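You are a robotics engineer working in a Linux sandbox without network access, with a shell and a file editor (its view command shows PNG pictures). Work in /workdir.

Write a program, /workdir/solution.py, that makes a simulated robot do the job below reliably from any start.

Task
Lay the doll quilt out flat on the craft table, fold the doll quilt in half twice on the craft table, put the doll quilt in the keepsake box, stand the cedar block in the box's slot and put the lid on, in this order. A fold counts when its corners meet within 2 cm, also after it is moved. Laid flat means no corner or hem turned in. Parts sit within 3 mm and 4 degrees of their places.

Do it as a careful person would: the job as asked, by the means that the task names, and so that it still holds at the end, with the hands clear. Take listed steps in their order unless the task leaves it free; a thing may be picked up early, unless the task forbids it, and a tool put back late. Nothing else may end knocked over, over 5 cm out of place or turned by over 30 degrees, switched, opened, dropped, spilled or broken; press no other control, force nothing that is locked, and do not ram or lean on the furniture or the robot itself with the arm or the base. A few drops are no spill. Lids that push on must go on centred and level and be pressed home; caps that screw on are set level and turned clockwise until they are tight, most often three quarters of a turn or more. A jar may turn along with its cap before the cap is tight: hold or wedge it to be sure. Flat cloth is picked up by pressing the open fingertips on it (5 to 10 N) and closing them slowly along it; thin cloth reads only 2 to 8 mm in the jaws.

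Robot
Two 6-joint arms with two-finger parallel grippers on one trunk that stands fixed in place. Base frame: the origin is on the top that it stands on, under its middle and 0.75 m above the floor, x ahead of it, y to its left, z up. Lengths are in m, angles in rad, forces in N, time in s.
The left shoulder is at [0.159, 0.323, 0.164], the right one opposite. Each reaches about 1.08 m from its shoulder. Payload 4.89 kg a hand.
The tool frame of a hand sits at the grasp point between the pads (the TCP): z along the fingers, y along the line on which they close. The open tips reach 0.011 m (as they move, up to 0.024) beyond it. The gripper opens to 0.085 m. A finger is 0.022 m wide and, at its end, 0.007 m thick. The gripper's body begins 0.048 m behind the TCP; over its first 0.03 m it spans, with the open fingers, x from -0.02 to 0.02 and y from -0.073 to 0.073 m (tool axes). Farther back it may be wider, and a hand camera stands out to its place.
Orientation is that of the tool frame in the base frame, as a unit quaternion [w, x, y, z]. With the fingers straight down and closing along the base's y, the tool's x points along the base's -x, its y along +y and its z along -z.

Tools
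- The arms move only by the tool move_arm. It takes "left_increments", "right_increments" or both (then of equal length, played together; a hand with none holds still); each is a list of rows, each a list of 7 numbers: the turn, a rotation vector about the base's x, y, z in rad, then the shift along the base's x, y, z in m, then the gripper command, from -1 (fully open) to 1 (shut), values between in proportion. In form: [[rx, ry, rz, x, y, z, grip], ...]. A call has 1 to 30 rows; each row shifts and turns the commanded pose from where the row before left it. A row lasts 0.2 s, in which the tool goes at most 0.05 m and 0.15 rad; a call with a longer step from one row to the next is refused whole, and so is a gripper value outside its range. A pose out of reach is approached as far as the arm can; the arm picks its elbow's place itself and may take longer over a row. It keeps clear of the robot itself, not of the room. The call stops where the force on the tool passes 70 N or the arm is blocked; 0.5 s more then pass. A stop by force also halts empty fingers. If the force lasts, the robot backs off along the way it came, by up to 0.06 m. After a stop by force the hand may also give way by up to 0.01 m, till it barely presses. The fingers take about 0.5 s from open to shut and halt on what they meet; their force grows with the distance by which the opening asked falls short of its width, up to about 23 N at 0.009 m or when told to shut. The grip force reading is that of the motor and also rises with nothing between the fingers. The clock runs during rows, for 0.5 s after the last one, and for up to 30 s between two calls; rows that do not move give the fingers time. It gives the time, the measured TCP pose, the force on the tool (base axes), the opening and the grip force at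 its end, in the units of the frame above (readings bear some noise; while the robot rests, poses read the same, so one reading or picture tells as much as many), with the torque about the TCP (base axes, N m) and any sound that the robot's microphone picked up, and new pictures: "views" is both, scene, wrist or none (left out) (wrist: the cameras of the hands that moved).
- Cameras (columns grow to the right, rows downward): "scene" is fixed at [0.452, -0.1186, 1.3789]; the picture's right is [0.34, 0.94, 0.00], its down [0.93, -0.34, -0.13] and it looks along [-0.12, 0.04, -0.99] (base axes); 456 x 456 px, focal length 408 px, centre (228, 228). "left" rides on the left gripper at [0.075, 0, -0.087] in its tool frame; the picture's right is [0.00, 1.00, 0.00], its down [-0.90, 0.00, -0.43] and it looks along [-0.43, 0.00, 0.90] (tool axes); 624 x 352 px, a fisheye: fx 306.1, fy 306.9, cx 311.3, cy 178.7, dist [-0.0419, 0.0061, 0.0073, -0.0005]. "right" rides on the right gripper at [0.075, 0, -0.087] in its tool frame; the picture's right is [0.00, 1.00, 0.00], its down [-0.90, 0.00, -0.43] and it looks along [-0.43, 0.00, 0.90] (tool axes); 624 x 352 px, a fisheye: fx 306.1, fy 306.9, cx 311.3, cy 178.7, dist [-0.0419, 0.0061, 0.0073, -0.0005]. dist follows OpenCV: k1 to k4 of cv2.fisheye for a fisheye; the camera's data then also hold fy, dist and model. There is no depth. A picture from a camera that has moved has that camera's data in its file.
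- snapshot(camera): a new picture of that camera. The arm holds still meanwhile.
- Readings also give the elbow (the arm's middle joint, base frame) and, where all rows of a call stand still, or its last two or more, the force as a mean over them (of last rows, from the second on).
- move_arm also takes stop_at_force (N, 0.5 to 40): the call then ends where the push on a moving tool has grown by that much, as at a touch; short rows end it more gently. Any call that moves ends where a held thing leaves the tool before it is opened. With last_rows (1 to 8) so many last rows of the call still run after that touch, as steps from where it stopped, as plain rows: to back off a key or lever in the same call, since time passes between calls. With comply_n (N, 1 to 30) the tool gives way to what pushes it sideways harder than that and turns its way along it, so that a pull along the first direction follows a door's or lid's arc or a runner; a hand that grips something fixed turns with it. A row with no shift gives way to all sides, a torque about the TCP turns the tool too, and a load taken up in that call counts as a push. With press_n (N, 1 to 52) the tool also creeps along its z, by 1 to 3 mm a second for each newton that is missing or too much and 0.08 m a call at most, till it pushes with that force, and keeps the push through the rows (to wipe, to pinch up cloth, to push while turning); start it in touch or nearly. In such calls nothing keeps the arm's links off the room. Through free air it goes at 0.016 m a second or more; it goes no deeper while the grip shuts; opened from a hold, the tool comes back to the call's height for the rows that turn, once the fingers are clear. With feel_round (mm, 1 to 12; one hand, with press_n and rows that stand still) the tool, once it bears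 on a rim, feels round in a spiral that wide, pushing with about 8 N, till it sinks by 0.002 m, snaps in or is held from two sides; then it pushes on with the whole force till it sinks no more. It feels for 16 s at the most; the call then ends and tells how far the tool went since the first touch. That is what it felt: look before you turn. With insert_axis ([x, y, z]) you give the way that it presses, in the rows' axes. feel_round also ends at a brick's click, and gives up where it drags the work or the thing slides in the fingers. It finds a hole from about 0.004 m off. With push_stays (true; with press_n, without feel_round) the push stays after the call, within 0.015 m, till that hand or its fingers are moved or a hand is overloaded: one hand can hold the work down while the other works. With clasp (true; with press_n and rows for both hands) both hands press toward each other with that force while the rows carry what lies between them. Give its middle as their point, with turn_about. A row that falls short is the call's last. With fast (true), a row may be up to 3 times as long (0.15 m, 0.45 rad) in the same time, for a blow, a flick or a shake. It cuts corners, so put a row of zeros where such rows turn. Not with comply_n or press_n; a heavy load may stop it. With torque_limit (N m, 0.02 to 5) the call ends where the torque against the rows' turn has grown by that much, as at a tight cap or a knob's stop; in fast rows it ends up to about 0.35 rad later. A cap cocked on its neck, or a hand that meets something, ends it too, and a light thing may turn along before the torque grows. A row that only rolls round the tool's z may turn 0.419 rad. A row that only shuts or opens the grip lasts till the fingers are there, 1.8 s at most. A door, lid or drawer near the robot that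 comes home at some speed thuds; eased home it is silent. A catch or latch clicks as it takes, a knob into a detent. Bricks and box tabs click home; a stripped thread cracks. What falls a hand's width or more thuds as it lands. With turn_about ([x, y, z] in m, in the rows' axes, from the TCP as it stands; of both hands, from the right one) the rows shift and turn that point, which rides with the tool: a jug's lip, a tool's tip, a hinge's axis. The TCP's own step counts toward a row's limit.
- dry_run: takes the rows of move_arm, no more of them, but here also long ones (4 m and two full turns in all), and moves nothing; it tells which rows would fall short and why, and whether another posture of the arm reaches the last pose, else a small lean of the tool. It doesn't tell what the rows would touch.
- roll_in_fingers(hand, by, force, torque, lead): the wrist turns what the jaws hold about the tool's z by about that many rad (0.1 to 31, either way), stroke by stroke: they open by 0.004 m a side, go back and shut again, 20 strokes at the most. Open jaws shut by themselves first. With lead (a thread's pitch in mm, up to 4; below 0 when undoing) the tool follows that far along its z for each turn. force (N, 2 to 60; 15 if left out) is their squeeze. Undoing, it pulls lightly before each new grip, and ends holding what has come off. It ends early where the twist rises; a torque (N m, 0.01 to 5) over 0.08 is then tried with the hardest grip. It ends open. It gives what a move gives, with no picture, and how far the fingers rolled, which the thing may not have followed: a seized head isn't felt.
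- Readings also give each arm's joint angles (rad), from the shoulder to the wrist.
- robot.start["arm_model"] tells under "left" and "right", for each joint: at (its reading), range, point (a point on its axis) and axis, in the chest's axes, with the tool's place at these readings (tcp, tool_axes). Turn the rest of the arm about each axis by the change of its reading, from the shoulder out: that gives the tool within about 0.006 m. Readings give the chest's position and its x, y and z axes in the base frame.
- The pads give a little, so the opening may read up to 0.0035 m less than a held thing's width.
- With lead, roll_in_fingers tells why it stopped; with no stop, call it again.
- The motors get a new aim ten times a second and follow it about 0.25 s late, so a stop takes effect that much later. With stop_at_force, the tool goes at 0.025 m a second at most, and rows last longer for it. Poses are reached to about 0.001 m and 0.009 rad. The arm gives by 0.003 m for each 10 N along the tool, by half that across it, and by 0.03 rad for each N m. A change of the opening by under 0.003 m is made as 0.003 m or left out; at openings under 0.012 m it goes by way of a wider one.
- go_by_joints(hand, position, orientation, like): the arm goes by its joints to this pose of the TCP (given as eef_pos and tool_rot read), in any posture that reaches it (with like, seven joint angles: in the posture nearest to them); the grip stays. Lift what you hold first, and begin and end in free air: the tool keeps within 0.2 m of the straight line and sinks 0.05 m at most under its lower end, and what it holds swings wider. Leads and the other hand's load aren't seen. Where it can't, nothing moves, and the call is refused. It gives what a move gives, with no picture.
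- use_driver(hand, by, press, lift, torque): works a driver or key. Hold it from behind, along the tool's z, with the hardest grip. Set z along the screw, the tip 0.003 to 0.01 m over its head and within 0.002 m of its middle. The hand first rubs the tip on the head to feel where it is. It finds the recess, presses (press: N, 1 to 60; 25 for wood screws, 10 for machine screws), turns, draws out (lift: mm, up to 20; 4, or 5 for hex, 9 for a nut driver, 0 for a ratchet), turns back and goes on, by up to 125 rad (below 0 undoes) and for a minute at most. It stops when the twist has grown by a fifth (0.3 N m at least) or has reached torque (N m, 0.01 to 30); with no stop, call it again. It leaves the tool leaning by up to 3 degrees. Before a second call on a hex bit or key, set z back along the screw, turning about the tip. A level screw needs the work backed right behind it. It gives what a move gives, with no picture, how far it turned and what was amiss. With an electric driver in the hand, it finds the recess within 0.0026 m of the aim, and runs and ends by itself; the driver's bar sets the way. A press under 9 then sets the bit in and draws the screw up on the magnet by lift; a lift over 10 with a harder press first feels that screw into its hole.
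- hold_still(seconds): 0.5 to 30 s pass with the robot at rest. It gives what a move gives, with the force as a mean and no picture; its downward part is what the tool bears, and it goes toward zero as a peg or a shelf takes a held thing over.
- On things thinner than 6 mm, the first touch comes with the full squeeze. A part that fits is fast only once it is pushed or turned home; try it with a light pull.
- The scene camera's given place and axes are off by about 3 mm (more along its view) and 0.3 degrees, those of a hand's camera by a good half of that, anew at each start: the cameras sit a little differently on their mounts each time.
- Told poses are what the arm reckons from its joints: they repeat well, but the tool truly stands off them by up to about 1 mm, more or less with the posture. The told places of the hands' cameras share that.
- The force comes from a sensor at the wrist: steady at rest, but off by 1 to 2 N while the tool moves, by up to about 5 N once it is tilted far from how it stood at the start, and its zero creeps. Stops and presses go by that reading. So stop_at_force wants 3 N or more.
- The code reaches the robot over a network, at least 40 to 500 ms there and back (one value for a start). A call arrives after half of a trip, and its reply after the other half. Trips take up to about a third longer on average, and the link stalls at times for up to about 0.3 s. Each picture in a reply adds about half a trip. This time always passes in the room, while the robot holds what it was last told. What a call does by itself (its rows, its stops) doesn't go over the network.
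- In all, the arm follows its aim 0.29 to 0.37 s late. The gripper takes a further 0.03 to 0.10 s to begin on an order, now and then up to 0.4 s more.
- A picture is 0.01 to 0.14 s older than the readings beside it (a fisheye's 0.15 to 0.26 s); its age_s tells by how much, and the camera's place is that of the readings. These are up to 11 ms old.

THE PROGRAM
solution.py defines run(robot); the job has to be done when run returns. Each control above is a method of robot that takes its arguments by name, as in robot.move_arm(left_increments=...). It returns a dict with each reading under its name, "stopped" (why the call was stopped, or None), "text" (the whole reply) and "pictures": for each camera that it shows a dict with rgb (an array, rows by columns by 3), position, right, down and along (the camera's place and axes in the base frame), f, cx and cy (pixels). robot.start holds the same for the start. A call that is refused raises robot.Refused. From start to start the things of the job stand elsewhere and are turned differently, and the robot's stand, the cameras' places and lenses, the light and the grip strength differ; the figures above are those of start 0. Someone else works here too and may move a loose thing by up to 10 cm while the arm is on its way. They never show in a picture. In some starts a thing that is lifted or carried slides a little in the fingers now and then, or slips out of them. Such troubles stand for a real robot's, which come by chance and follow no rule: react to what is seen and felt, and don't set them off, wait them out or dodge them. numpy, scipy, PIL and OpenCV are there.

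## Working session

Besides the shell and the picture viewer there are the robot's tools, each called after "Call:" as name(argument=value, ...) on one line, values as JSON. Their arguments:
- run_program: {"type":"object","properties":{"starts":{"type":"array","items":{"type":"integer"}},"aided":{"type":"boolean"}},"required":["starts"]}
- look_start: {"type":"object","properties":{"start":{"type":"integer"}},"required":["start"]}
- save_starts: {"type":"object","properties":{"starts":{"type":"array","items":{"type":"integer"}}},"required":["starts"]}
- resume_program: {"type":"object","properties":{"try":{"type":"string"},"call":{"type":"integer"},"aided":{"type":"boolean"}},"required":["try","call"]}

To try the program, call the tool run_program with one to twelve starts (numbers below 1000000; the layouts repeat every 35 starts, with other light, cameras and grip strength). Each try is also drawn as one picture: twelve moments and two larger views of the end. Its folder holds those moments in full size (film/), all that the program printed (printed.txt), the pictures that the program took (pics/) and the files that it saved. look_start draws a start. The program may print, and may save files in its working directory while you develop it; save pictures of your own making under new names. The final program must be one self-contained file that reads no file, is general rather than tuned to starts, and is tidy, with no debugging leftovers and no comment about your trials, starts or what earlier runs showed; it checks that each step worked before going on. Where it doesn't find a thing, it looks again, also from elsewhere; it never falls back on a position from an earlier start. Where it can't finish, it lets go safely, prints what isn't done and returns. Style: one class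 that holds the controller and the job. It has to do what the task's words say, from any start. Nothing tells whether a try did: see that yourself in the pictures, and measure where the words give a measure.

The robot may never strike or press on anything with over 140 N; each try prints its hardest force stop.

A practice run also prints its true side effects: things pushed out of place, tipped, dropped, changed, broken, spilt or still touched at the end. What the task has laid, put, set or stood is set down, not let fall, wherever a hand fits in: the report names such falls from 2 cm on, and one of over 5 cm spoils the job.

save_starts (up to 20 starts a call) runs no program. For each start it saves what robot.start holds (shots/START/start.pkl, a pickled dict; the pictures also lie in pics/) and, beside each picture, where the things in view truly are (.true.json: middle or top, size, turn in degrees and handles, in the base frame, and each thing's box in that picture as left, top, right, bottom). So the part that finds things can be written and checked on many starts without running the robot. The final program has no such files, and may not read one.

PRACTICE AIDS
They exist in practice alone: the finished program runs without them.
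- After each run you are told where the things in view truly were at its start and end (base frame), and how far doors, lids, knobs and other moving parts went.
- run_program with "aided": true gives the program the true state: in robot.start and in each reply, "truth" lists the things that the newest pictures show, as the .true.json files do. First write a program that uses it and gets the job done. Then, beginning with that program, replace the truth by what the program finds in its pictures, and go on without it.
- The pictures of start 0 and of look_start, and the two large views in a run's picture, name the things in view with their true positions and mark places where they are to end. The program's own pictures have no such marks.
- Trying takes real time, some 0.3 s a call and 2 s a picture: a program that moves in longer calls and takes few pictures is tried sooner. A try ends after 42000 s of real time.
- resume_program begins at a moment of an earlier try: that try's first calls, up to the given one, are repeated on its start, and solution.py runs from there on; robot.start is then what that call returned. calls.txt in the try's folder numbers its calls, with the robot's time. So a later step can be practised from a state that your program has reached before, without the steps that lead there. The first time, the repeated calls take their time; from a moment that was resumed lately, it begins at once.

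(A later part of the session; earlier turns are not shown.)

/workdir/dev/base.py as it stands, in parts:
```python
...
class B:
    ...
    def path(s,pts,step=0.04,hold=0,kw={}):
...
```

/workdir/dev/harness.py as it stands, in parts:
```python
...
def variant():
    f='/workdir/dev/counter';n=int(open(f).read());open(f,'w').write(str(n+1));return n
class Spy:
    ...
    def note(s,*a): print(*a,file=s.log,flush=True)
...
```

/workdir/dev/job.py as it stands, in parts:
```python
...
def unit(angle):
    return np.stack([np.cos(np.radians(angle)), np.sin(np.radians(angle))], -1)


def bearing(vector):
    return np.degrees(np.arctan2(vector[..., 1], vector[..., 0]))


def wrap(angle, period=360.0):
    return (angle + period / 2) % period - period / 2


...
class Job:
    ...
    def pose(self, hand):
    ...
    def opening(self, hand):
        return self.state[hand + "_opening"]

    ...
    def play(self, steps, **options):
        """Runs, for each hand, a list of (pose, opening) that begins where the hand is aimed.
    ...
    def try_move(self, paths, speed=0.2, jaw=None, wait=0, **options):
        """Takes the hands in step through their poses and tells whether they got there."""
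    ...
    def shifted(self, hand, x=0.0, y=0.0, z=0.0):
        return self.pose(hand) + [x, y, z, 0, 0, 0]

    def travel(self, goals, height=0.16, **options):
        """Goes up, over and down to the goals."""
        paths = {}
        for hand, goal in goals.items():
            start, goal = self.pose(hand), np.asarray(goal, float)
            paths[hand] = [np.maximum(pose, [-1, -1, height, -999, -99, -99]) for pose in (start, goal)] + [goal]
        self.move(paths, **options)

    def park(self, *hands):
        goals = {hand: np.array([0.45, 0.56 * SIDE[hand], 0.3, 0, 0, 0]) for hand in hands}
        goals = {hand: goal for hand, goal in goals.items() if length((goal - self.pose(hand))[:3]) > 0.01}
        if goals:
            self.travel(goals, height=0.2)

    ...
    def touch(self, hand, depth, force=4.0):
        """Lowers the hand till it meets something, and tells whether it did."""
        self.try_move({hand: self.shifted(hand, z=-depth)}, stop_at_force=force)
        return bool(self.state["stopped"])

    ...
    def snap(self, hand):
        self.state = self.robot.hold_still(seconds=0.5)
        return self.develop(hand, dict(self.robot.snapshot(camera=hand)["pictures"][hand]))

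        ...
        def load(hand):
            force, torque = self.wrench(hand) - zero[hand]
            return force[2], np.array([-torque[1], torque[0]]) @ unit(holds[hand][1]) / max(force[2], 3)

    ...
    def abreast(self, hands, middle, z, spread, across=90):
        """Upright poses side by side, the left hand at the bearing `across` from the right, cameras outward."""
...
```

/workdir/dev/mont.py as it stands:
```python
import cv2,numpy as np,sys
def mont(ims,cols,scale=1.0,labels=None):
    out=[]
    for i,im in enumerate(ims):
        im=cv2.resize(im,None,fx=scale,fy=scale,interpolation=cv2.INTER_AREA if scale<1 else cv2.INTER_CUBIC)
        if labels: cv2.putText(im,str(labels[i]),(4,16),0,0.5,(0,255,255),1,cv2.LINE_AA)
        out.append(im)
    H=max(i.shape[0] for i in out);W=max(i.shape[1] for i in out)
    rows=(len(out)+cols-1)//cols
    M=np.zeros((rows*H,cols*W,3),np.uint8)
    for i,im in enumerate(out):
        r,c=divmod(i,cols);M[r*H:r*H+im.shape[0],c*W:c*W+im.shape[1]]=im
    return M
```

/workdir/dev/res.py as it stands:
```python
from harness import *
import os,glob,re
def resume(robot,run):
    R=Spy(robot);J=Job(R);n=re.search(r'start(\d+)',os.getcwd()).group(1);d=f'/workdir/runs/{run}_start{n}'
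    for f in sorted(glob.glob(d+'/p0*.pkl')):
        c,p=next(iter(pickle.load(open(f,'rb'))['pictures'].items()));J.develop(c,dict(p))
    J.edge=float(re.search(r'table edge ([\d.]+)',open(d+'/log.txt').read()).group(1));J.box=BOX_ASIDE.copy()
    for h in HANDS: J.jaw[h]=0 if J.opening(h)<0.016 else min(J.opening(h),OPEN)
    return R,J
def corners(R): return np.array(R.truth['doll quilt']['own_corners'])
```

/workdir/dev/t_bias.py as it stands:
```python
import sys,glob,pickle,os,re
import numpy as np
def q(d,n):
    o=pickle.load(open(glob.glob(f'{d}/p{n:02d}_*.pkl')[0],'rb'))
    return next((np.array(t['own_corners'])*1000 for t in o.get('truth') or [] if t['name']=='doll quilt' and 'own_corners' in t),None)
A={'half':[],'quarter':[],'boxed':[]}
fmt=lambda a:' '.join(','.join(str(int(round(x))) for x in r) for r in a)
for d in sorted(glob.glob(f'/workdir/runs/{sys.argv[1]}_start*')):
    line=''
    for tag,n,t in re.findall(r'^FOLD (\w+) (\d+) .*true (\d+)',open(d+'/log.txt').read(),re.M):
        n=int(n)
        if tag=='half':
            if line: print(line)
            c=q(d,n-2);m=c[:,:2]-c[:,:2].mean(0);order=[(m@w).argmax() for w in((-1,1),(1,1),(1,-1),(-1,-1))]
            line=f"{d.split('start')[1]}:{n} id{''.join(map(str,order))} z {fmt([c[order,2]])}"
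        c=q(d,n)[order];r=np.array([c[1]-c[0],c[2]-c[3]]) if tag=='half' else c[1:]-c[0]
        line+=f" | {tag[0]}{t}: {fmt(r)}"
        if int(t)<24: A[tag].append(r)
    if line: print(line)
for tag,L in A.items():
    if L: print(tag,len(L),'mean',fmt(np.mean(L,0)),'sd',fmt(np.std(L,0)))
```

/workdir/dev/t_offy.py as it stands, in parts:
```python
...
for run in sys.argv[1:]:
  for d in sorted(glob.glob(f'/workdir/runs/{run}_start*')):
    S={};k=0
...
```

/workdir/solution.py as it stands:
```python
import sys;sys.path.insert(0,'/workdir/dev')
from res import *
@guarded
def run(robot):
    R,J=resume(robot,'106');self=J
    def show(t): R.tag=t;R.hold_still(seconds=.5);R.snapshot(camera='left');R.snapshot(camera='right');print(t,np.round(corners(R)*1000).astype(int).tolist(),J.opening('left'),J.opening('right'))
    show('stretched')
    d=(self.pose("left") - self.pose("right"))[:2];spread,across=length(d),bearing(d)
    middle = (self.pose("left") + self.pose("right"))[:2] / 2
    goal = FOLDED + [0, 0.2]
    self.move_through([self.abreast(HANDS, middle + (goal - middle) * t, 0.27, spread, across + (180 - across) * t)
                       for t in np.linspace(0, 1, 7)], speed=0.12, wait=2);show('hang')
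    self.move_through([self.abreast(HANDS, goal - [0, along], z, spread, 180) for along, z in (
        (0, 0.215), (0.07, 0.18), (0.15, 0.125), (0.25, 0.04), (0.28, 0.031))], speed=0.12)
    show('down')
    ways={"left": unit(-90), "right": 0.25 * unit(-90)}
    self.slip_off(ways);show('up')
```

View /workdir/viz/a.png

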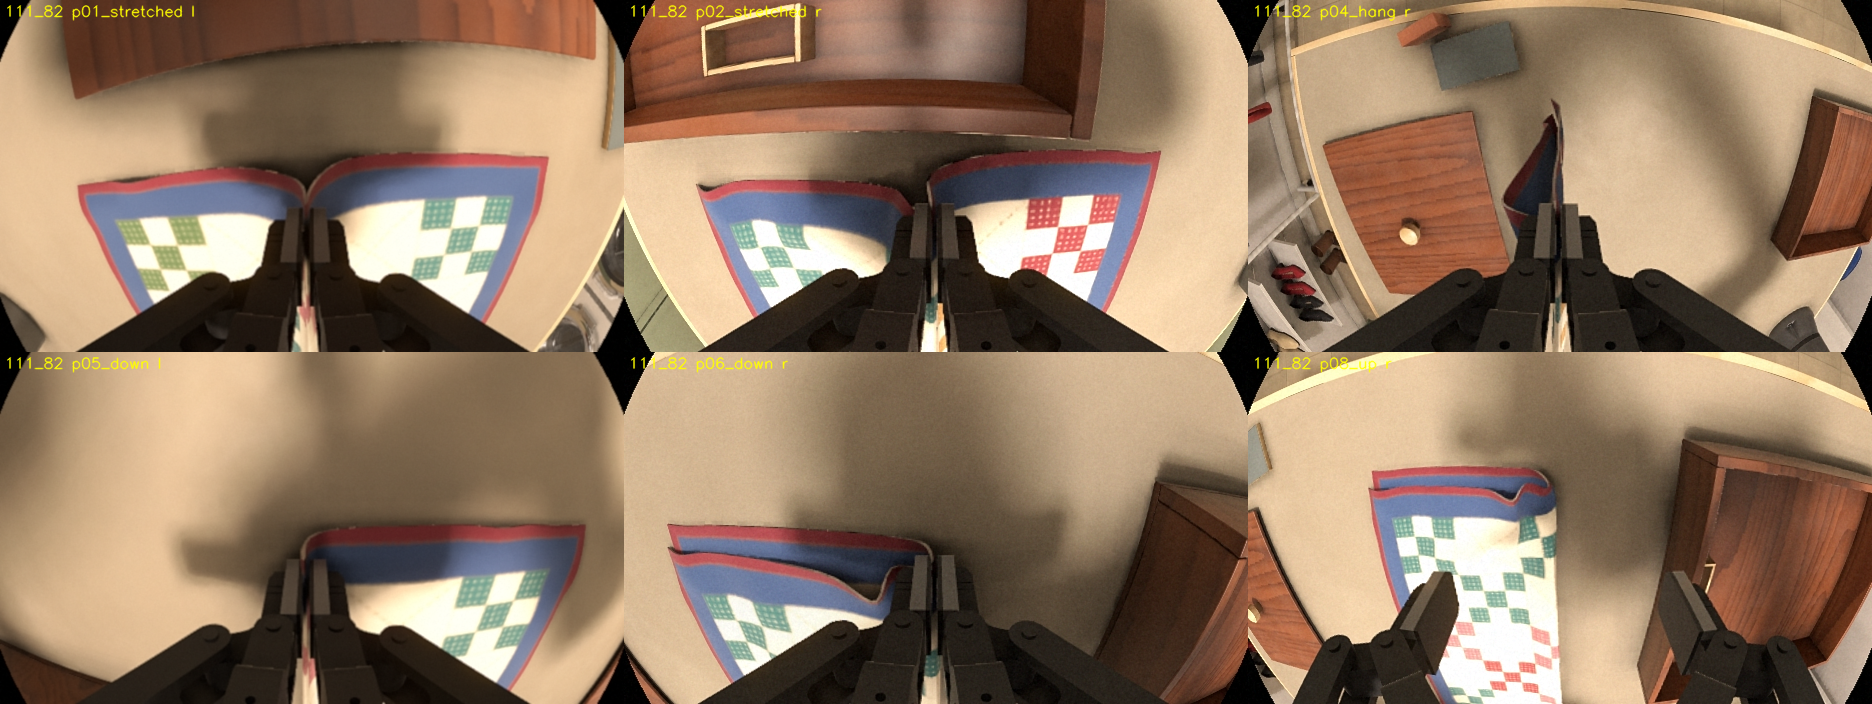

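```bash
cd /workdir; cat dev/fold1.py | head -50; grep -l "simul\|together" runs/0*/solution.py | head; cat runs/101_start59/solution.py | head -30
```

```text
import sys;sys.path.insert(0,'/workdir/dev')
from exp import *
def P(c,a,w,z,t=0):
    # a = bearing from right hand to left hand
    return dict(left=[*(np.array(c)+unit(a)*w),z,a-180,-t,0],right=[*(np.array(c)-unit(a)*w),z,a,-t,0])
def lay(b,end,a,sgn,w,t=0,z0=0.):
    u=unit(a+90*sgn);e=np.array(end)
    return b.move(**cat(*[P(e-u*d,a,w,z+z0,t) for d,z in [(.25,.25),(.23,.215),(.15,.16),(.03,.04),(0,.031)]]),speed=0.12)
def run(robot):
    b=C(robot)
    w=np.linalg.norm((b.pose('left')-b.pose('right'))[:2])/2
    b.move(**cat(*[P([0.55-0.13*k/6,0.09+0.05*k/6],90+15*k,w,0.27) for k in range(7)]));b.st()
    lay(b,[0.42,-0.01],180,1,w)
    b.shift(HANDS,[0,0,0],jaw=0.02,wait=2)
    b.shift(HANDS,[0,-0.03,0.015],speed=0.08)
    b.shift(HANDS,[0,0,0.1])
    b.move(right=[0.4,-0.35,0.3,90],jaw=0.085)
    b.move(left=b.campose([0.47,0.06,0.42],0),jaw=0.085)
    b.snap('left','fold1');b.st()
    c=corners(b);m=c.mean(0);u=nrm(c[1]+c[2]-c[0]-c[3]);v=np.array([u[1],-u[0]]);a=bearing(v)
    pl=m-v*0.02;pr=m-v*0.162
    b.move(left=[*pl,0.1,a-180],right=[*pr,0.1,a],jaw=0.045)
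    grab2(b,'left',pl,a-180,0.045,6,14);b.snap('left','pinch')
    b.shift(['left'],[0,0,0.004])
    grab2(b,'right',pr,a,0.045,6,14);b.snap('right','pinch')
    b.shift(HANDS,[0,0,0.03]);b.st()
    b.move(left=b.pose('left')+[*(v*0.02),0,0,0,0],opts=dict(stop_at_force=3));b.st()
    b.shift(HANDS,[0,0,0.19],speed=0.12);b.st();b.snap('left','hang');b.snap('right','hang')
    w=np.linalg.norm((b.pose('left')-b.pose('right'))[:2])/2
    lay(b,[0.35,0.06],90,1,w,z0=0.002);b.st()
    b.snap('left','down')
    b.shift(HANDS,[0,0,0],jaw=0.025,wait=2);b.snap('left','open')
    b.shift(HANDS,[0,0,0.06],speed=0.08)
    b.snap('left','up');b.snap('right','up')
runs/096_start40/solution.py
runs/096_start41/solution.py
runs/096_start42/solution.py
import sys;sys.path.insert(0,'/workdir/dev')
from res import *
@guarded
def run(robot):
    R,J=resume(robot,'099');J.snap('left');c=corners(R);k=c[:,2].argmax();mid=c.mean(0)[:2];out=unit(bearing(c[k,:2]-mid));p=c[k,:2]
    def see(tag):
        R.tag=tag;s=bearing(out)+90;J.travel({'left':[*(p+0.04*unit(s)),0.06,s,*(-35*unit(s))]},height=0.07,jaw=OPEN);J.snap('left');print(tag,np.round((corners(R)[k]-[*p,0])*1000))
    see('before')
    for force,d in ((5,0.006),(20,0.012),(40,0.018)):
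        J.travel({'left':[*(p-0.06*out),0.029,bearing(out)+90,0,0]},height=0.07,jaw=0)
        J.try_move({'left':J.shifted('left',*(0.06-d)*out)},speed=0.03);J.snap('left');print(' on',np.round((corners(R)[k]-[*p,0])*1000))
        J.touch('left',0.01)
        J.play({'left':[(J.pose('left'),0)]*15},press_n=force);print(J.wrench('left')[0],J.pose('left')[2])
        J.move({'left':J.shifted('left',z=0.05)});see(f'f{force}');p=corners(R)[k,:2]
```

```bash
cd /workdir; for r in 097 098 099; do python dev/t_bias.py $r 2>/dev/null | grep -v mean | cut -d'|' -f1,2; done; grep -n -A22 "def pinch_tops" solution_v1.py | head -14; grep -n -A12 "def fold_once" solution_v1.py
```

```text
46:38 id1230 z 1,1,10,3 | h19: -5,4,1 -15,-1,11 
47:22 id2103 z 1,1,1,1 | h13: 7,4,1 11,-6,2 
48:24 id2103 z 1,1,4,1 | h9: 1,2,1 -5,7,0 
49:19 id3012 z 1,1,1,1 | h9: -3,8,0 -7,4,0 
50:39 id3210 z 1,1,1,3 | h11: -9,7,1 -11,0,3 
51:17 id1032 z 7,1,1,2 | h8: -1,6,0 -6,5,0
52:42 id2103 z 1,1,1,1 | h9: 0,5,1 -3,8,-1 
53:19 id1032 z 12,1,1,5 | h44: -29,33,0 -3,4,-1 
54:26 id1032 z 1,1,1,5 | h7: -3,6,1 0,4,0 
55:23 id3210 z 1,1,1,1 | h11: -6,9,2 -2,1,0 
76:15 id2103 z 1,1,1,1 | h26: 20,5,2 18,-18,-2
57:23 id2301 z 1,10,1,1 | h10: 5,3,8 -3,6,0 
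57:65 id2301 z 8,22,1,1 | h26: 10,-2,24 -3,5,1 
58:18 id3210 z 4,1,1,1 | h10: -6,8,2 -8,2,2 
58:74 id3012 z 3,5,10,1 | h11: -4,6,4 -5,5,8
58:102 id1230 z 15,1,1,5 | h40: -5,40,0 -1,38,0 
58:133 id3012 z 1,3,18,1 | h18: -5,3,1 -14,-1,12 
59:21 id0321 z 1,22,1,1 | h19: 7,-1,18 -1,7,1 
59:93 id2301 z 2,1,6,12 | h11: -3,-3,1 -8,4,7 
61:22 id2103 z 1,1,1,1 | h9: 8,3,0 -1,2,1 
62:37 id2301 z 1,1,6,1 | h10: 9,3,1 -3,4,1 
62:113 id2301 z 1,1,3,1 | h10: 10,2,1 2,5,3 
64:20 id3210 z 16,1,2,1 | h8: -6,5,1 -5,5,1 
65:22 id1032 z 2,1,13,1 | h19: -5,7,0 -14,1,13 
65:86 id3012 z 1,1,1,1 | h8: -5,1,2 -7,4,0 
65:134 id3012 z 1,1,6,9 | h5: 2,2,0 -4,2,2 
67:21 id3210 z 13,1,1,1 | h10: -7,7,0 -3,1,2 
68:37 id0123 z 1,18,25,1 | h20: 9,8,16 6,2,3 
68:73 id2103 z 1,1,1,1 | h16: 13,9,-4 7,8,0 
68:165 id2103 z 1,1,1,13 | h43: 30,10,-3 34,26,0
68:178 id0321 z 1,13,1,1 | h20: 14,-4,14 6,-3,-1 
69:17 id3210 z 1,1,2,1 | h5: -2,2,2 -5,2,1
69:52 id1230 z 1,1,21,1 | h25: -1,1,2 -14,-5,20 
91:18 id2103 z 1,5,1,1 | h5: 2,1,5 -1,4,2 
91:45 id0321 z 1,1,1,5 | h8: 3,7,0 5,5,1 
91:77 id1032 z 15,1,1,1 | h29: -18,23,0 -11,1,1 
91:130 id1230 z 1,4,1,7 | h38: -5,38,0 -6,38,0 
95:14 id2103 z 1,1,1,4 | h9: 5,7,2 -2,4,2 
95:282 id1032 z 9,7,15,2 | h19: -4,2,11 -12,2,14 
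758:    def pinch_tops(self, poses):
759-        """At each {hand: pose}, presses both fingertips on the cloth and gathers its top layer between them."""
760-        self.travel({hand: [*pose[:2], 0.045, *pose[3:]] for hand, pose in poses.items()}, jaw=0.04)
761-        for hand in poses:
762-            self.touch(hand, 0.04)
763-            self.play({hand: [(self.pose(hand), width) for width in (*np.linspace(0.04, 0, 7), 0, 0)]}, press_n=7)
764-            self.try_move({hand: self.shifted(hand, z=0.004)})
765-        if not all(map(self.has_cloth, poses)):
766-            raise RuntimeError("the cloth did not stay in the fingers")
767-
768-    def take_hem(self, holds):
769-        """Takes the hem at these points, each hand trying again till it has a good hold."""
770-        for width in (0.04, 0.044, 0.04, 0.048):
771-            missing = {hand: hold for hand, hold in holds.items() if not self.has_cloth(hand)}
882:    def fold_once(self, corners):
883-        """Lifts the quilt by the middles of two hems, so that its halves hang together, and lays them down."""
884-        field = self.measure_field(corners)
885-        middles = (field + np.roll(field, -1, 0)) / 2
886-        axes = bearing(middles - np.roll(middles, 2, 0)) % 360
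887-        across = axes[np.abs(axes - 120).argmin()]
888-        spread = length(middles[0] - middles[2]) if across in axes[::2] else length(middles[1] - middles[3])
889-        spread += 2 * (BORDER - 0.02)
890-        self.pinch_tops(self.abreast(HANDS, field.mean(0), 0, spread, across))
891-        self.move({hand: self.shifted(hand, z=0.03) for hand in HANDS}, speed=0.1)
892-        spread = self.stretch(QUILT - 0.02)
893-        middle = (self.pose("left") + self.pose("right"))[:2] / 2
894-        goal = FOLDED + [0, 0.2]
```

```bash
cd /workdir; cat > dev/bench1.py <<'E'
from res import *
def bench(robot,run,pinch,ks=(0,3,-3,6,-6,9,-9),axes=(90,180)):
    R,J=resume(robot,run);rng=np.random.default_rng(1);R.snapshot(camera='left');out=[]
    def geo(a):
        c=corners(R)[:,:2];u=unit(a-90);o=np.argsort(c@u);n,f=c[o[:2]],c[o[2:]]
        n,f=(p[np.argsort(p@unit(a))] for p in (n,f));d=unit(bearing(n[1]-n[0]+f[1]-f[0]))
        return n,f,(f.mean(0)-n.mean(0))@d
    for a in axes:
        if a!=90: J.park(*HANDS)
        for k in ks:
            n,f,s0=geo(a);e=(n+f)/2
            if k: 
                h,g=(f,n) if k>0 else (n,f);e=h+unit(bearing(g.mean(0)-h.mean(0)))*(12-abs(k))*0.37/24
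            j=rng.uniform(-.002,.002,3)
            poses=J.abreast(HANDS,e.mean(0)+j[:2],0,0.33+j[2],a+wrap(bearing(e[1]-e[0])-a))
            try: pinch(J,poses)
            except RuntimeError as x: R.note(x)
            J.try_move({h:J.shifted(h,z=0.03) for h in HANDS},speed=0.1,wait=1)
            R.tag=f'{a}_{k}';R.snapshot(camera='left');R.snapshot(camera='right')
            out.append(f"{(geo(a)[2]-s0)*1000:.0f}({J.opening('left')*1e4:.0f},{J.opening('right')*1e4:.0f})")
            J.try_move({h:J.shifted(h,z=-0.032) for h in HANDS},speed=0.05)
            J.play({h:[(J.pose(h),w) for w in (0,0,0,0.015,0.025,0.035,0.045,0.05)] for h in HANDS},press_n=4)
            J.try_move({h:J.shifted(h,z=0.03) for h in HANDS});R.tag='up';R.snapshot(camera='left')
    print(*out)
def make(width,force,together,rows=7):
    def pinch(J,poses):
        J.travel({h:[*p[:2],0.032,*p[3:]] for h,p in poses.items()},jaw=width,height=0.05 if J.pose('left')[2]<0.1 else 0.16)
        for group in ([HANDS] if together else [['left'],['right']]):
            for h in group: J.touch(h,0.04)
            J.play({h:[(J.pose(h),w) for w in (*np.linspace(width,0,rows),0,0)] for h in group},press_n=force)
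            J.try_move({h:J.shifted(h,z=0.004) for h in group})
    return pinch
E
cat > solution.py <<'E'
import sys;sys.path.insert(0,'/workdir/dev')
from bench1 import *
@guarded
def run(robot):
    v=[(0.04,7,False),(0.04,7,True),(0.033,7,True)][variant()];print(v)
    bench(robot,'106',make(*v))
E
echo 0 > dev/counter
```

```text
(no output)
```

Call:
resume_program(try="runs/106_start82", call=146, aided=true)

```text
start 82: the program ran to its end; ended at 737 s after 199 calls; force stops 0; side effects: none; picture: runs/112_start82/film.png
truly, at the start (base frame, m): doll quilt middle [0.435, 0.06, 0.021], its own corners [[0.458, 0.026, 0.001], [0.53, 0.152, 0.024], [0.404, 0.134, 0.001], [0.362, -0.059, 0.005]], 28% lying open; craft table top [0.34, 0.05, 0.0], turned 90.0 degrees; keepsake box top [0.481, -0.278, 0.006], turned -8.0 degrees; keepsake box middle [0.484, -0.259, 0.032], turned -8.0 degrees; cedar block middle [0.712, 0.378, 0.022], turned -70.0 degrees; keepsake box lid middle [0.441, 0.442, 0.022], turned 97.0 degrees
truly, at the end (base frame, m): doll quilt middle [0.443, 0.057, 0.003], its own corners [[0.259, -0.108, 0.001], [0.618, -0.104, 0.003], [0.623, 0.238, 0.001], [0.256, 0.213, 0.01]], 90% lying open; keepsake box top [0.519, -0.333, 0.006], turned -1.0 degrees; keepsake box middle [0.52, -0.314, 0.032], turned -1.0 degrees; cedar block middle [0.712, 0.378, 0.022], turned -70.0 degrees; keepsake box lid middle [0.441, 0.442, 0.022], turned 97.0 degrees; cedar block board middle [0.673, 0.324, 0.004], turned 101.0 degrees
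(0.04, 7, False)
-2(25,25) 1(19,19) -6(12,31) 7(25,19) 13(25,0) 4(12,15) 31(19,0) 22(25,25) 4(19,25) -5(25,109) -2(19,9) 3(25,25) -2(28,25) -24(0,25)
```

Call:
resume_program(try="runs/106_start82", call=146, aided=true)

```text
start 82: the program ran to its end; ended at 691 s after 171 calls; force stops 0; side effects: none; picture: runs/113_start82/film.png
truly, at the start (base frame, m): doll quilt middle [0.435, 0.06, 0.021], its own corners [[0.458, 0.026, 0.001], [0.53, 0.152, 0.024], [0.404, 0.134, 0.001], [0.362, -0.059, 0.005]], 28% lying open; craft table top [0.34, 0.05, 0.0], turned 90.0 degrees; keepsake box top [0.481, -0.278, 0.006], turned -8.0 degrees; keepsake box middle [0.484, -0.259, 0.032], turned -8.0 degrees; cedar block middle [0.712, 0.378, 0.022], turned -70.0 degrees; keepsake box lid middle [0.441, 0.442, 0.022], turned 97.0 degrees
truly, at the end (base frame, m): doll quilt middle [0.428, 0.03, 0.003], its own corners [[0.216, -0.08, 0.001], [0.576, -0.163, 0.001], [0.647, 0.164, 0.001], [0.283, 0.229, 0.001]], 89% lying open; keepsake box top [0.519, -0.335, 0.006], turned -1.0 degrees; keepsake box middle [0.519, -0.316, 0.032], turned -1.0 degrees; cedar block middle [0.712, 0.378, 0.022], turned -70.0 degrees; keepsake box lid middle [0.441, 0.442, 0.022], turned 97.0 degrees; cedar block board middle [0.673, 0.324, 0.004], turned 101.0 degrees
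(0.04, 7, True)
-0(25,25) 12(0,25) -5(19,0) -2(25,19) -8(0,25) 2(25,25) 2(15,112) 3(0,0) -1(0,0) -5(0,12) -5(25,25) 18(25,0) 8(19,25) 5(25,25)
```

Call:
resume_program(try="runs/106_start82", call=146, aided=true)

```text
start 82: the program ran to its end; ended at 691 s after 171 calls; force stops 0; side effects: none; picture: runs/114_start82/film.png
truly, at the start (base frame, m): doll quilt middle [0.435, 0.06, 0.021], its own corners [[0.458, 0.026, 0.001], [0.53, 0.152, 0.024], [0.404, 0.134, 0.001], [0.362, -0.059, 0.005]], 28% lying open; craft table top [0.34, 0.05, 0.0], turned 90.0 degrees; keepsake box top [0.481, -0.278, 0.006], turned -8.0 degrees; keepsake box middle [0.484, -0.259, 0.032], turned -8.0 degrees; cedar block middle [0.712, 0.378, 0.022], turned -70.0 degrees; keepsake box lid middle [0.441, 0.442, 0.022], turned 97.0 degrees
truly, at the end (base frame, m): doll quilt middle [0.449, 0.07, 0.002], its own corners [[0.272, -0.125, 0.001], [0.635, -0.097, 0.001], [0.623, 0.263, 0.001], [0.26, 0.229, 0.001]], 95% lying open; craft table top [0.34, 0.05, 0.0], turned 90.0 degrees; keepsake box top [0.519, -0.333, 0.006], turned -1.0 degrees; keepsake box middle [0.52, -0.314, 0.032], turned -1.0 degrees; cedar block middle [0.712, 0.378, 0.022], turned -70.0 degrees; keepsake box lid middle [0.441, 0.442, 0.022], turned 97.0 degrees; cedar block board middle [0.673, 0.324, 0.004], turned 101.0 degrees
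(0.033, 7, True)
0(25,15) -1(25,25) -1(0,0) 7(15,0) -1(25,25) -5(0,0) 12(25,0) 9(15,0) -0(25,19) -4(19,19) 7(0,19) -1(25,25) 10(0,19) -11(0,25)
```

```bash
cd /workdir; cat > dev/t_bench.py <<'E'
import sys,glob,pickle,os
sys.path.insert(0,'/workdir/dev')
from mont import *
ims=[];lab=[]
for run in sys.argv[3:]:
    d='/workdir/runs/'+run.replace('_','_start')
    for f in [f for f in sorted(glob.glob(d+'/p*.pkl')) if '_90_' in f or '_180_' in f][:int(sys.argv[2])]:
        o=pickle.load(open(f,'rb'));c,p=next(iter(o['pictures'].items()))
        ims.append(p['rgb'][130:300,191:431,::-1].copy());lab.append(run[:3]+os.path.basename(f)[3:-4]+c[0]+' %.1f'%(o[c+'_opening']*1000 if c+'_opening' in o else -1))
cv2.imwrite('/workdir/viz/a.png',mont(ims,int(sys.argv[1]),1,lab))
E
python dev/t_bench.py 8 8 112_82 113_82 114_82 && echo ok
```

```text
ok
```

View /workdir/viz/a.png

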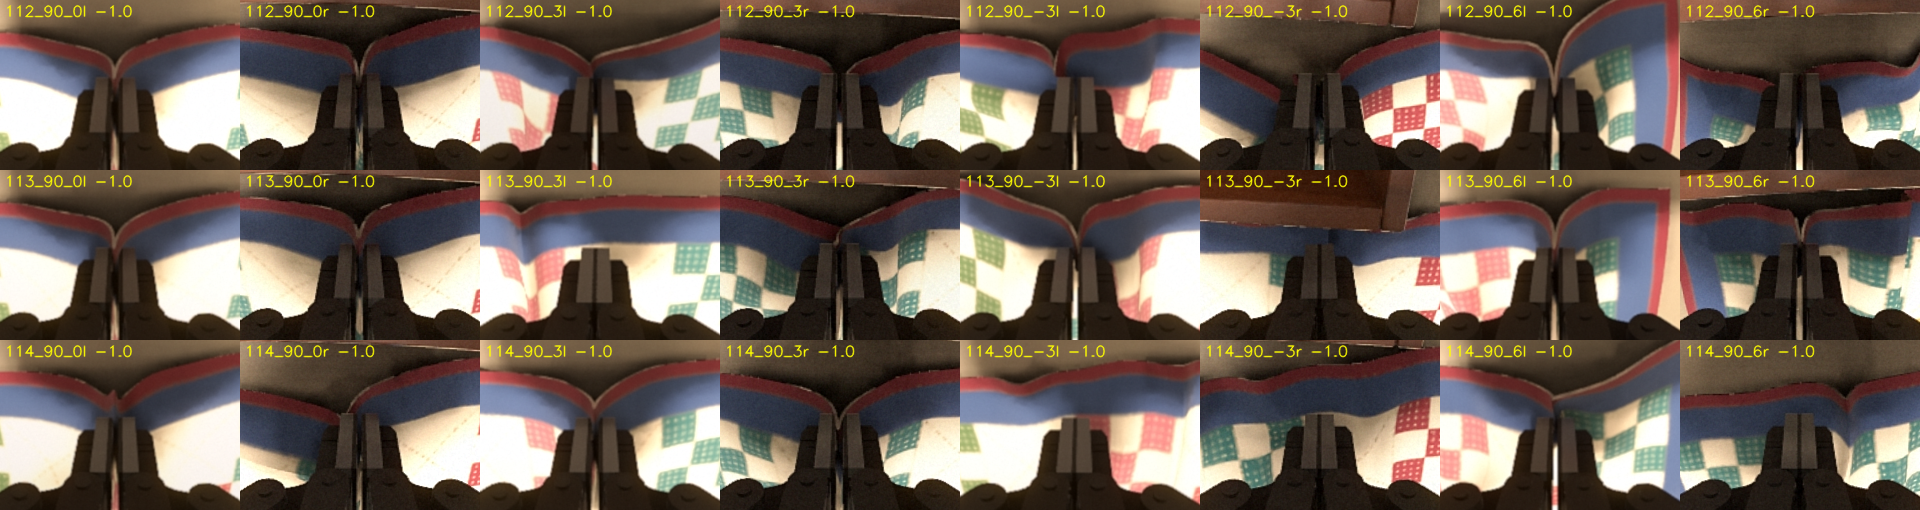

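```bash
cd /workdir && ls && wc -l src/*.py && cat src/10_head.py src/20_motion.py
```

```text
dev
pics
runs
shots
solution.py
solution_v1.py
src
start0
viz
   91 src/10_head.py
  105 src/20_motion.py
   54 src/30_cameras.py
  194 src/40_find_rigid.py
  277 src/45_find_quilt.py
  375 src/50_quilt_steps.py
  175 src/60_rigid_steps.py
   91 src/70_job.py
 1362 total
"""Flatten the doll quilt, fold it twice, box it, stand the cedar block in the slot, put the lid on.

Lengths are in metres and angles in degrees, in the base frame. The pose of a hand is
[x, y, z, spin, lean_x, lean_y]: the fingers point down and close across the bearing `spin`,
and the hand's body then leans toward the vector `lean` by that vector's length.
The place of a thing is [x, y, yaw].
"""
from types import SimpleNamespace

import cv2
import numpy as np
from scipy.ndimage import binary_fill_holes, map_coordinates
from scipy.optimize import least_squares
from scipy.sparse.csgraph import shortest_path
from scipy.spatial.transform import Rotation

HANDS = ("left", "right")
SIDE = {"left": 1, "right": -1}
ARM_BASE = np.array([0.06, 0.42])            # the left arm's; the right one's is mirrored
CAMERA_MOUNT = np.array([0.075, 0.0, -0.087])
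OPEN = 0.085

QUILT = 0.37                                 # side of the square quilt
BORDER = 0.025                               # width of its blue border with the red binding
CORNER_HOLD = 0.022                          # how far from a corner the hem is taken
GRIP_SPREAD = 0.14                           # between the hands on the folded quilt
OVERHANG = 0.035                             # how far its end is slid over the table's edge
BOX_HALF = np.array([0.133, 0.153])          # half sides of the box and of its lid
RIM_Z = 0.064
FLOOR_Z = 0.006
LID_Z = 0.014                                # top face of the lid while it lies on the table
LID_RISE = 0.056                             # from there to its seat on the box
KNOB = 0.031                                 # height of the knob
SLOT_OFFSET = 0.1215                         # from the box's middle, along its long side
SLOT_Z = 0.024
BLOCK = np.array([0.05, 0.018, 0.044])

# How the table is shared out while the quilt is worked on.
WORK = np.array([0.455, 0.05])
FOLDED = np.array([0.44, 0.025])
BOX_ASIDE = np.array([0.52, -0.315, 0.0])
LID_ASIDE = np.array([0.33, 0.55])
HANDOVER = np.array([0.46, 0.08])


def unit(angle):
    return np.stack([np.cos(np.radians(angle)), np.sin(np.radians(angle))], -1)


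def bearing(vector):
    return np.degrees(np.arctan2(vector[..., 1], vector[..., 0]))


def wrap(angle, period=360.0):
    return (angle + period / 2) % period - period / 2


def length(vector):
    return np.linalg.norm(vector, axis=-1)


def placed(place, points):
    """Points given in a thing's own axes, in the base frame."""
    return place[:2] + np.asarray(points) @ np.array([unit(place[2]), unit(place[2] + 90)])


def gap(place, points):
    """How far points lie outside the outline of the box or the lid at this place."""
    offset = np.asarray(points)[..., :2] - place[:2]
    return np.max(np.abs(placed(np.array([0, 0, -place[2]]), offset)) - BOX_HALF, -1)


def attitude(spin, lean_x=0.0, lean_y=0.0):
    """The tool's axes as the columns of a matrix."""
    lean = Rotation.from_rotvec([-lean_y, lean_x, 0.0], degrees=True)
    return (lean * Rotation.from_euler("ZY", [spin, 180], degrees=True)).as_matrix()


class Job:
    """The controller and the job. A step that fails its check raises RuntimeError."""

    def __init__(self, robot):
        self.robot = robot
        self.state = robot.hold_still(seconds=0.5)
        self.jaw = {hand: OPEN for hand in HANDS}
        self.tint = {}
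        self.random = np.random.default_rng(0)
        self.box = np.array([0.48, -0.25])       # where to look first; yaws are added once they are seen
        self.lid = np.array([0.42, 0.4])
        self.home = self.edge = None
        self.folded = False
    # ------------------------------------------------------------------ motion

    def pose(self, hand):
        w, x, y, z = self.state[hand + "_tool_rot"]
        axes = Rotation.from_quat([x, y, z, w]).as_matrix()
        lean = unit(bearing(-axes[:2, 2])) * np.degrees(np.arccos(np.clip(-axes[2, 2], -1, 1)))
        spin = bearing((attitude(0, *lean).T @ axes)[:2, 0] * [1, -1])
        joints = np.degrees(self.state[hand + "_joint angles"])
        wound = SIDE[hand] * (joints[6] - joints[0])
        return np.array([*self.state[hand + "_eef_pos"], wound + wrap(spin - wound), *lean])

    def opening(self, hand):
        return self.state[hand + "_opening"]

    @staticmethod
    def heading(hand, point):
        """The spin at which the wrist is in the middle of its range over this point."""
        offset = np.asarray(point)[..., :2] - ARM_BASE * [1, SIDE[hand]]
        return bearing(offset) + SIDE[hand] * np.degrees(np.arcsin(0.133 / np.maximum(length(offset), 0.2)))

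    def spin_for(self, hand, point, spin, period=360.0):
        middle = self.heading(hand, point)
        return middle + np.clip(wrap(spin - middle, period), -165, 165)

    @staticmethod
    def overhang(width):
        """How far the fingertips reach beyond the tool point at this opening."""
        return np.sqrt(0.057 ** 2 - (width / 2 - 0.006) ** 2) - 0.033

    def tip_at(self, point, z, spin, lean=(0, 0), width=0.0, finger=None):
        """The pose with the fingertips, or the one on the side `finger`, at this point."""
        axes = attitude(spin, *lean)
        position = np.array([*point, z]) - axes[:, 2] * self.overhang(width)
        if finger is not None:
            position -= np.sign(axes[:2, 1] @ finger) * axes[:, 1] * width / 2
        return np.array([*position, spin, *lean])

    @staticmethod
    def row(start, end, width):
        turn = Rotation.from_matrix(attitude(*end[3:]) @ attitude(*start[3:]).T).as_rotvec()
        grip = float(np.clip(1 - 2 * width / OPEN, -1, 1))
        return [*turn.tolist(), *(end - start)[:3].tolist(), grip]

    def play(self, steps, **options):
        """Runs, for each hand, a list of (pose, opening) that begins where the hand is aimed.

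        Tells whether all rows ran.
        """
        rows = {hand: [self.row(a[0], *b) for a, b in zip(s, s[1:])] for hand, s in steps.items()}
        for hand, s in steps.items():
            self.jaw[hand] = s[-1][1]
        for first in range(0, len(next(iter(rows.values()))), 30):
            part = {hand + "_increments": r[first:first + 30] for hand, r in rows.items()}
            self.state = self.robot.move_arm(**part, **options)
            if self.state["stopped"]:
                return False
        return True

    def try_move(self, paths, speed=0.2, jaw=None, wait=0, **options):
        """Takes the hands in step through their poses and tells whether they got there."""
        paths = {hand: np.vstack([self.pose(hand), path]) for hand, path in paths.items()}
        legs = np.abs(np.diff(list(paths.values()), axis=1))
        turn = legs[..., 3] + length(legs[..., 4:])
        counts = np.ceil(np.maximum(length(legs[..., :3]) / (0.2 * speed), turn / 8).max(0) + 1e-6)
        steps = {}
        for hand, path in paths.items():
            poses = [path[0]]
            for start, end, count in zip(path, path[1:], counts):
                poses += list(np.linspace(start, end, int(count) + 1)[1:])
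            width = self.jaw[hand] if jaw is None else jaw
            steps[hand] = [(pose, width) for pose in poses + poses[-1:] * wait]
        return self.play(steps, **options) and all(
            length(self.pose(hand)[:3] - path[-1, :3]) < 0.012 for hand, path in paths.items())

    def move(self, paths, **options):
        if not self.try_move(paths, **options):
            raise RuntimeError(self.state["stopped"] or "a hand did not reach its pose")

    def shifted(self, hand, x=0.0, y=0.0, z=0.0):
        return self.pose(hand) + [x, y, z, 0, 0, 0]

    def travel(self, goals, height=0.16, **options):
        """Goes up, over and down to the goals."""
        paths = {}
        for hand, goal in goals.items():
            start, goal = self.pose(hand), np.asarray(goal, float)
            paths[hand] = [np.maximum(pose, [-1, -1, height, -999, -99, -99]) for pose in (start, goal)] + [goal]
        self.move(paths, **options)

    def park(self, *hands):
        goals = {hand: np.array([0.45, 0.56 * SIDE[hand], 0.3, 0, 0, 0]) for hand in hands}
        goals = {hand: goal for hand, goal in goals.items() if length((goal - self.pose(hand))[:3]) > 0.01}
        if goals:
            self.travel(goals, height=0.2)

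    def grip(self, hands, width, rows=4):
        self.play({hand: [(self.pose(hand), width)] * (rows + 1) for hand in hands})

    def touch(self, hand, depth, force=4.0):
        """Lowers the hand till it meets something, and tells whether it did."""
        self.try_move({hand: self.shifted(hand, z=-depth)}, stop_at_force=force)
        return bool(self.state["stopped"])

    def wrench(self, hand):
        return np.array([self.state[hand + "_wrist_force"], self.state[hand + "_torque"]])
```

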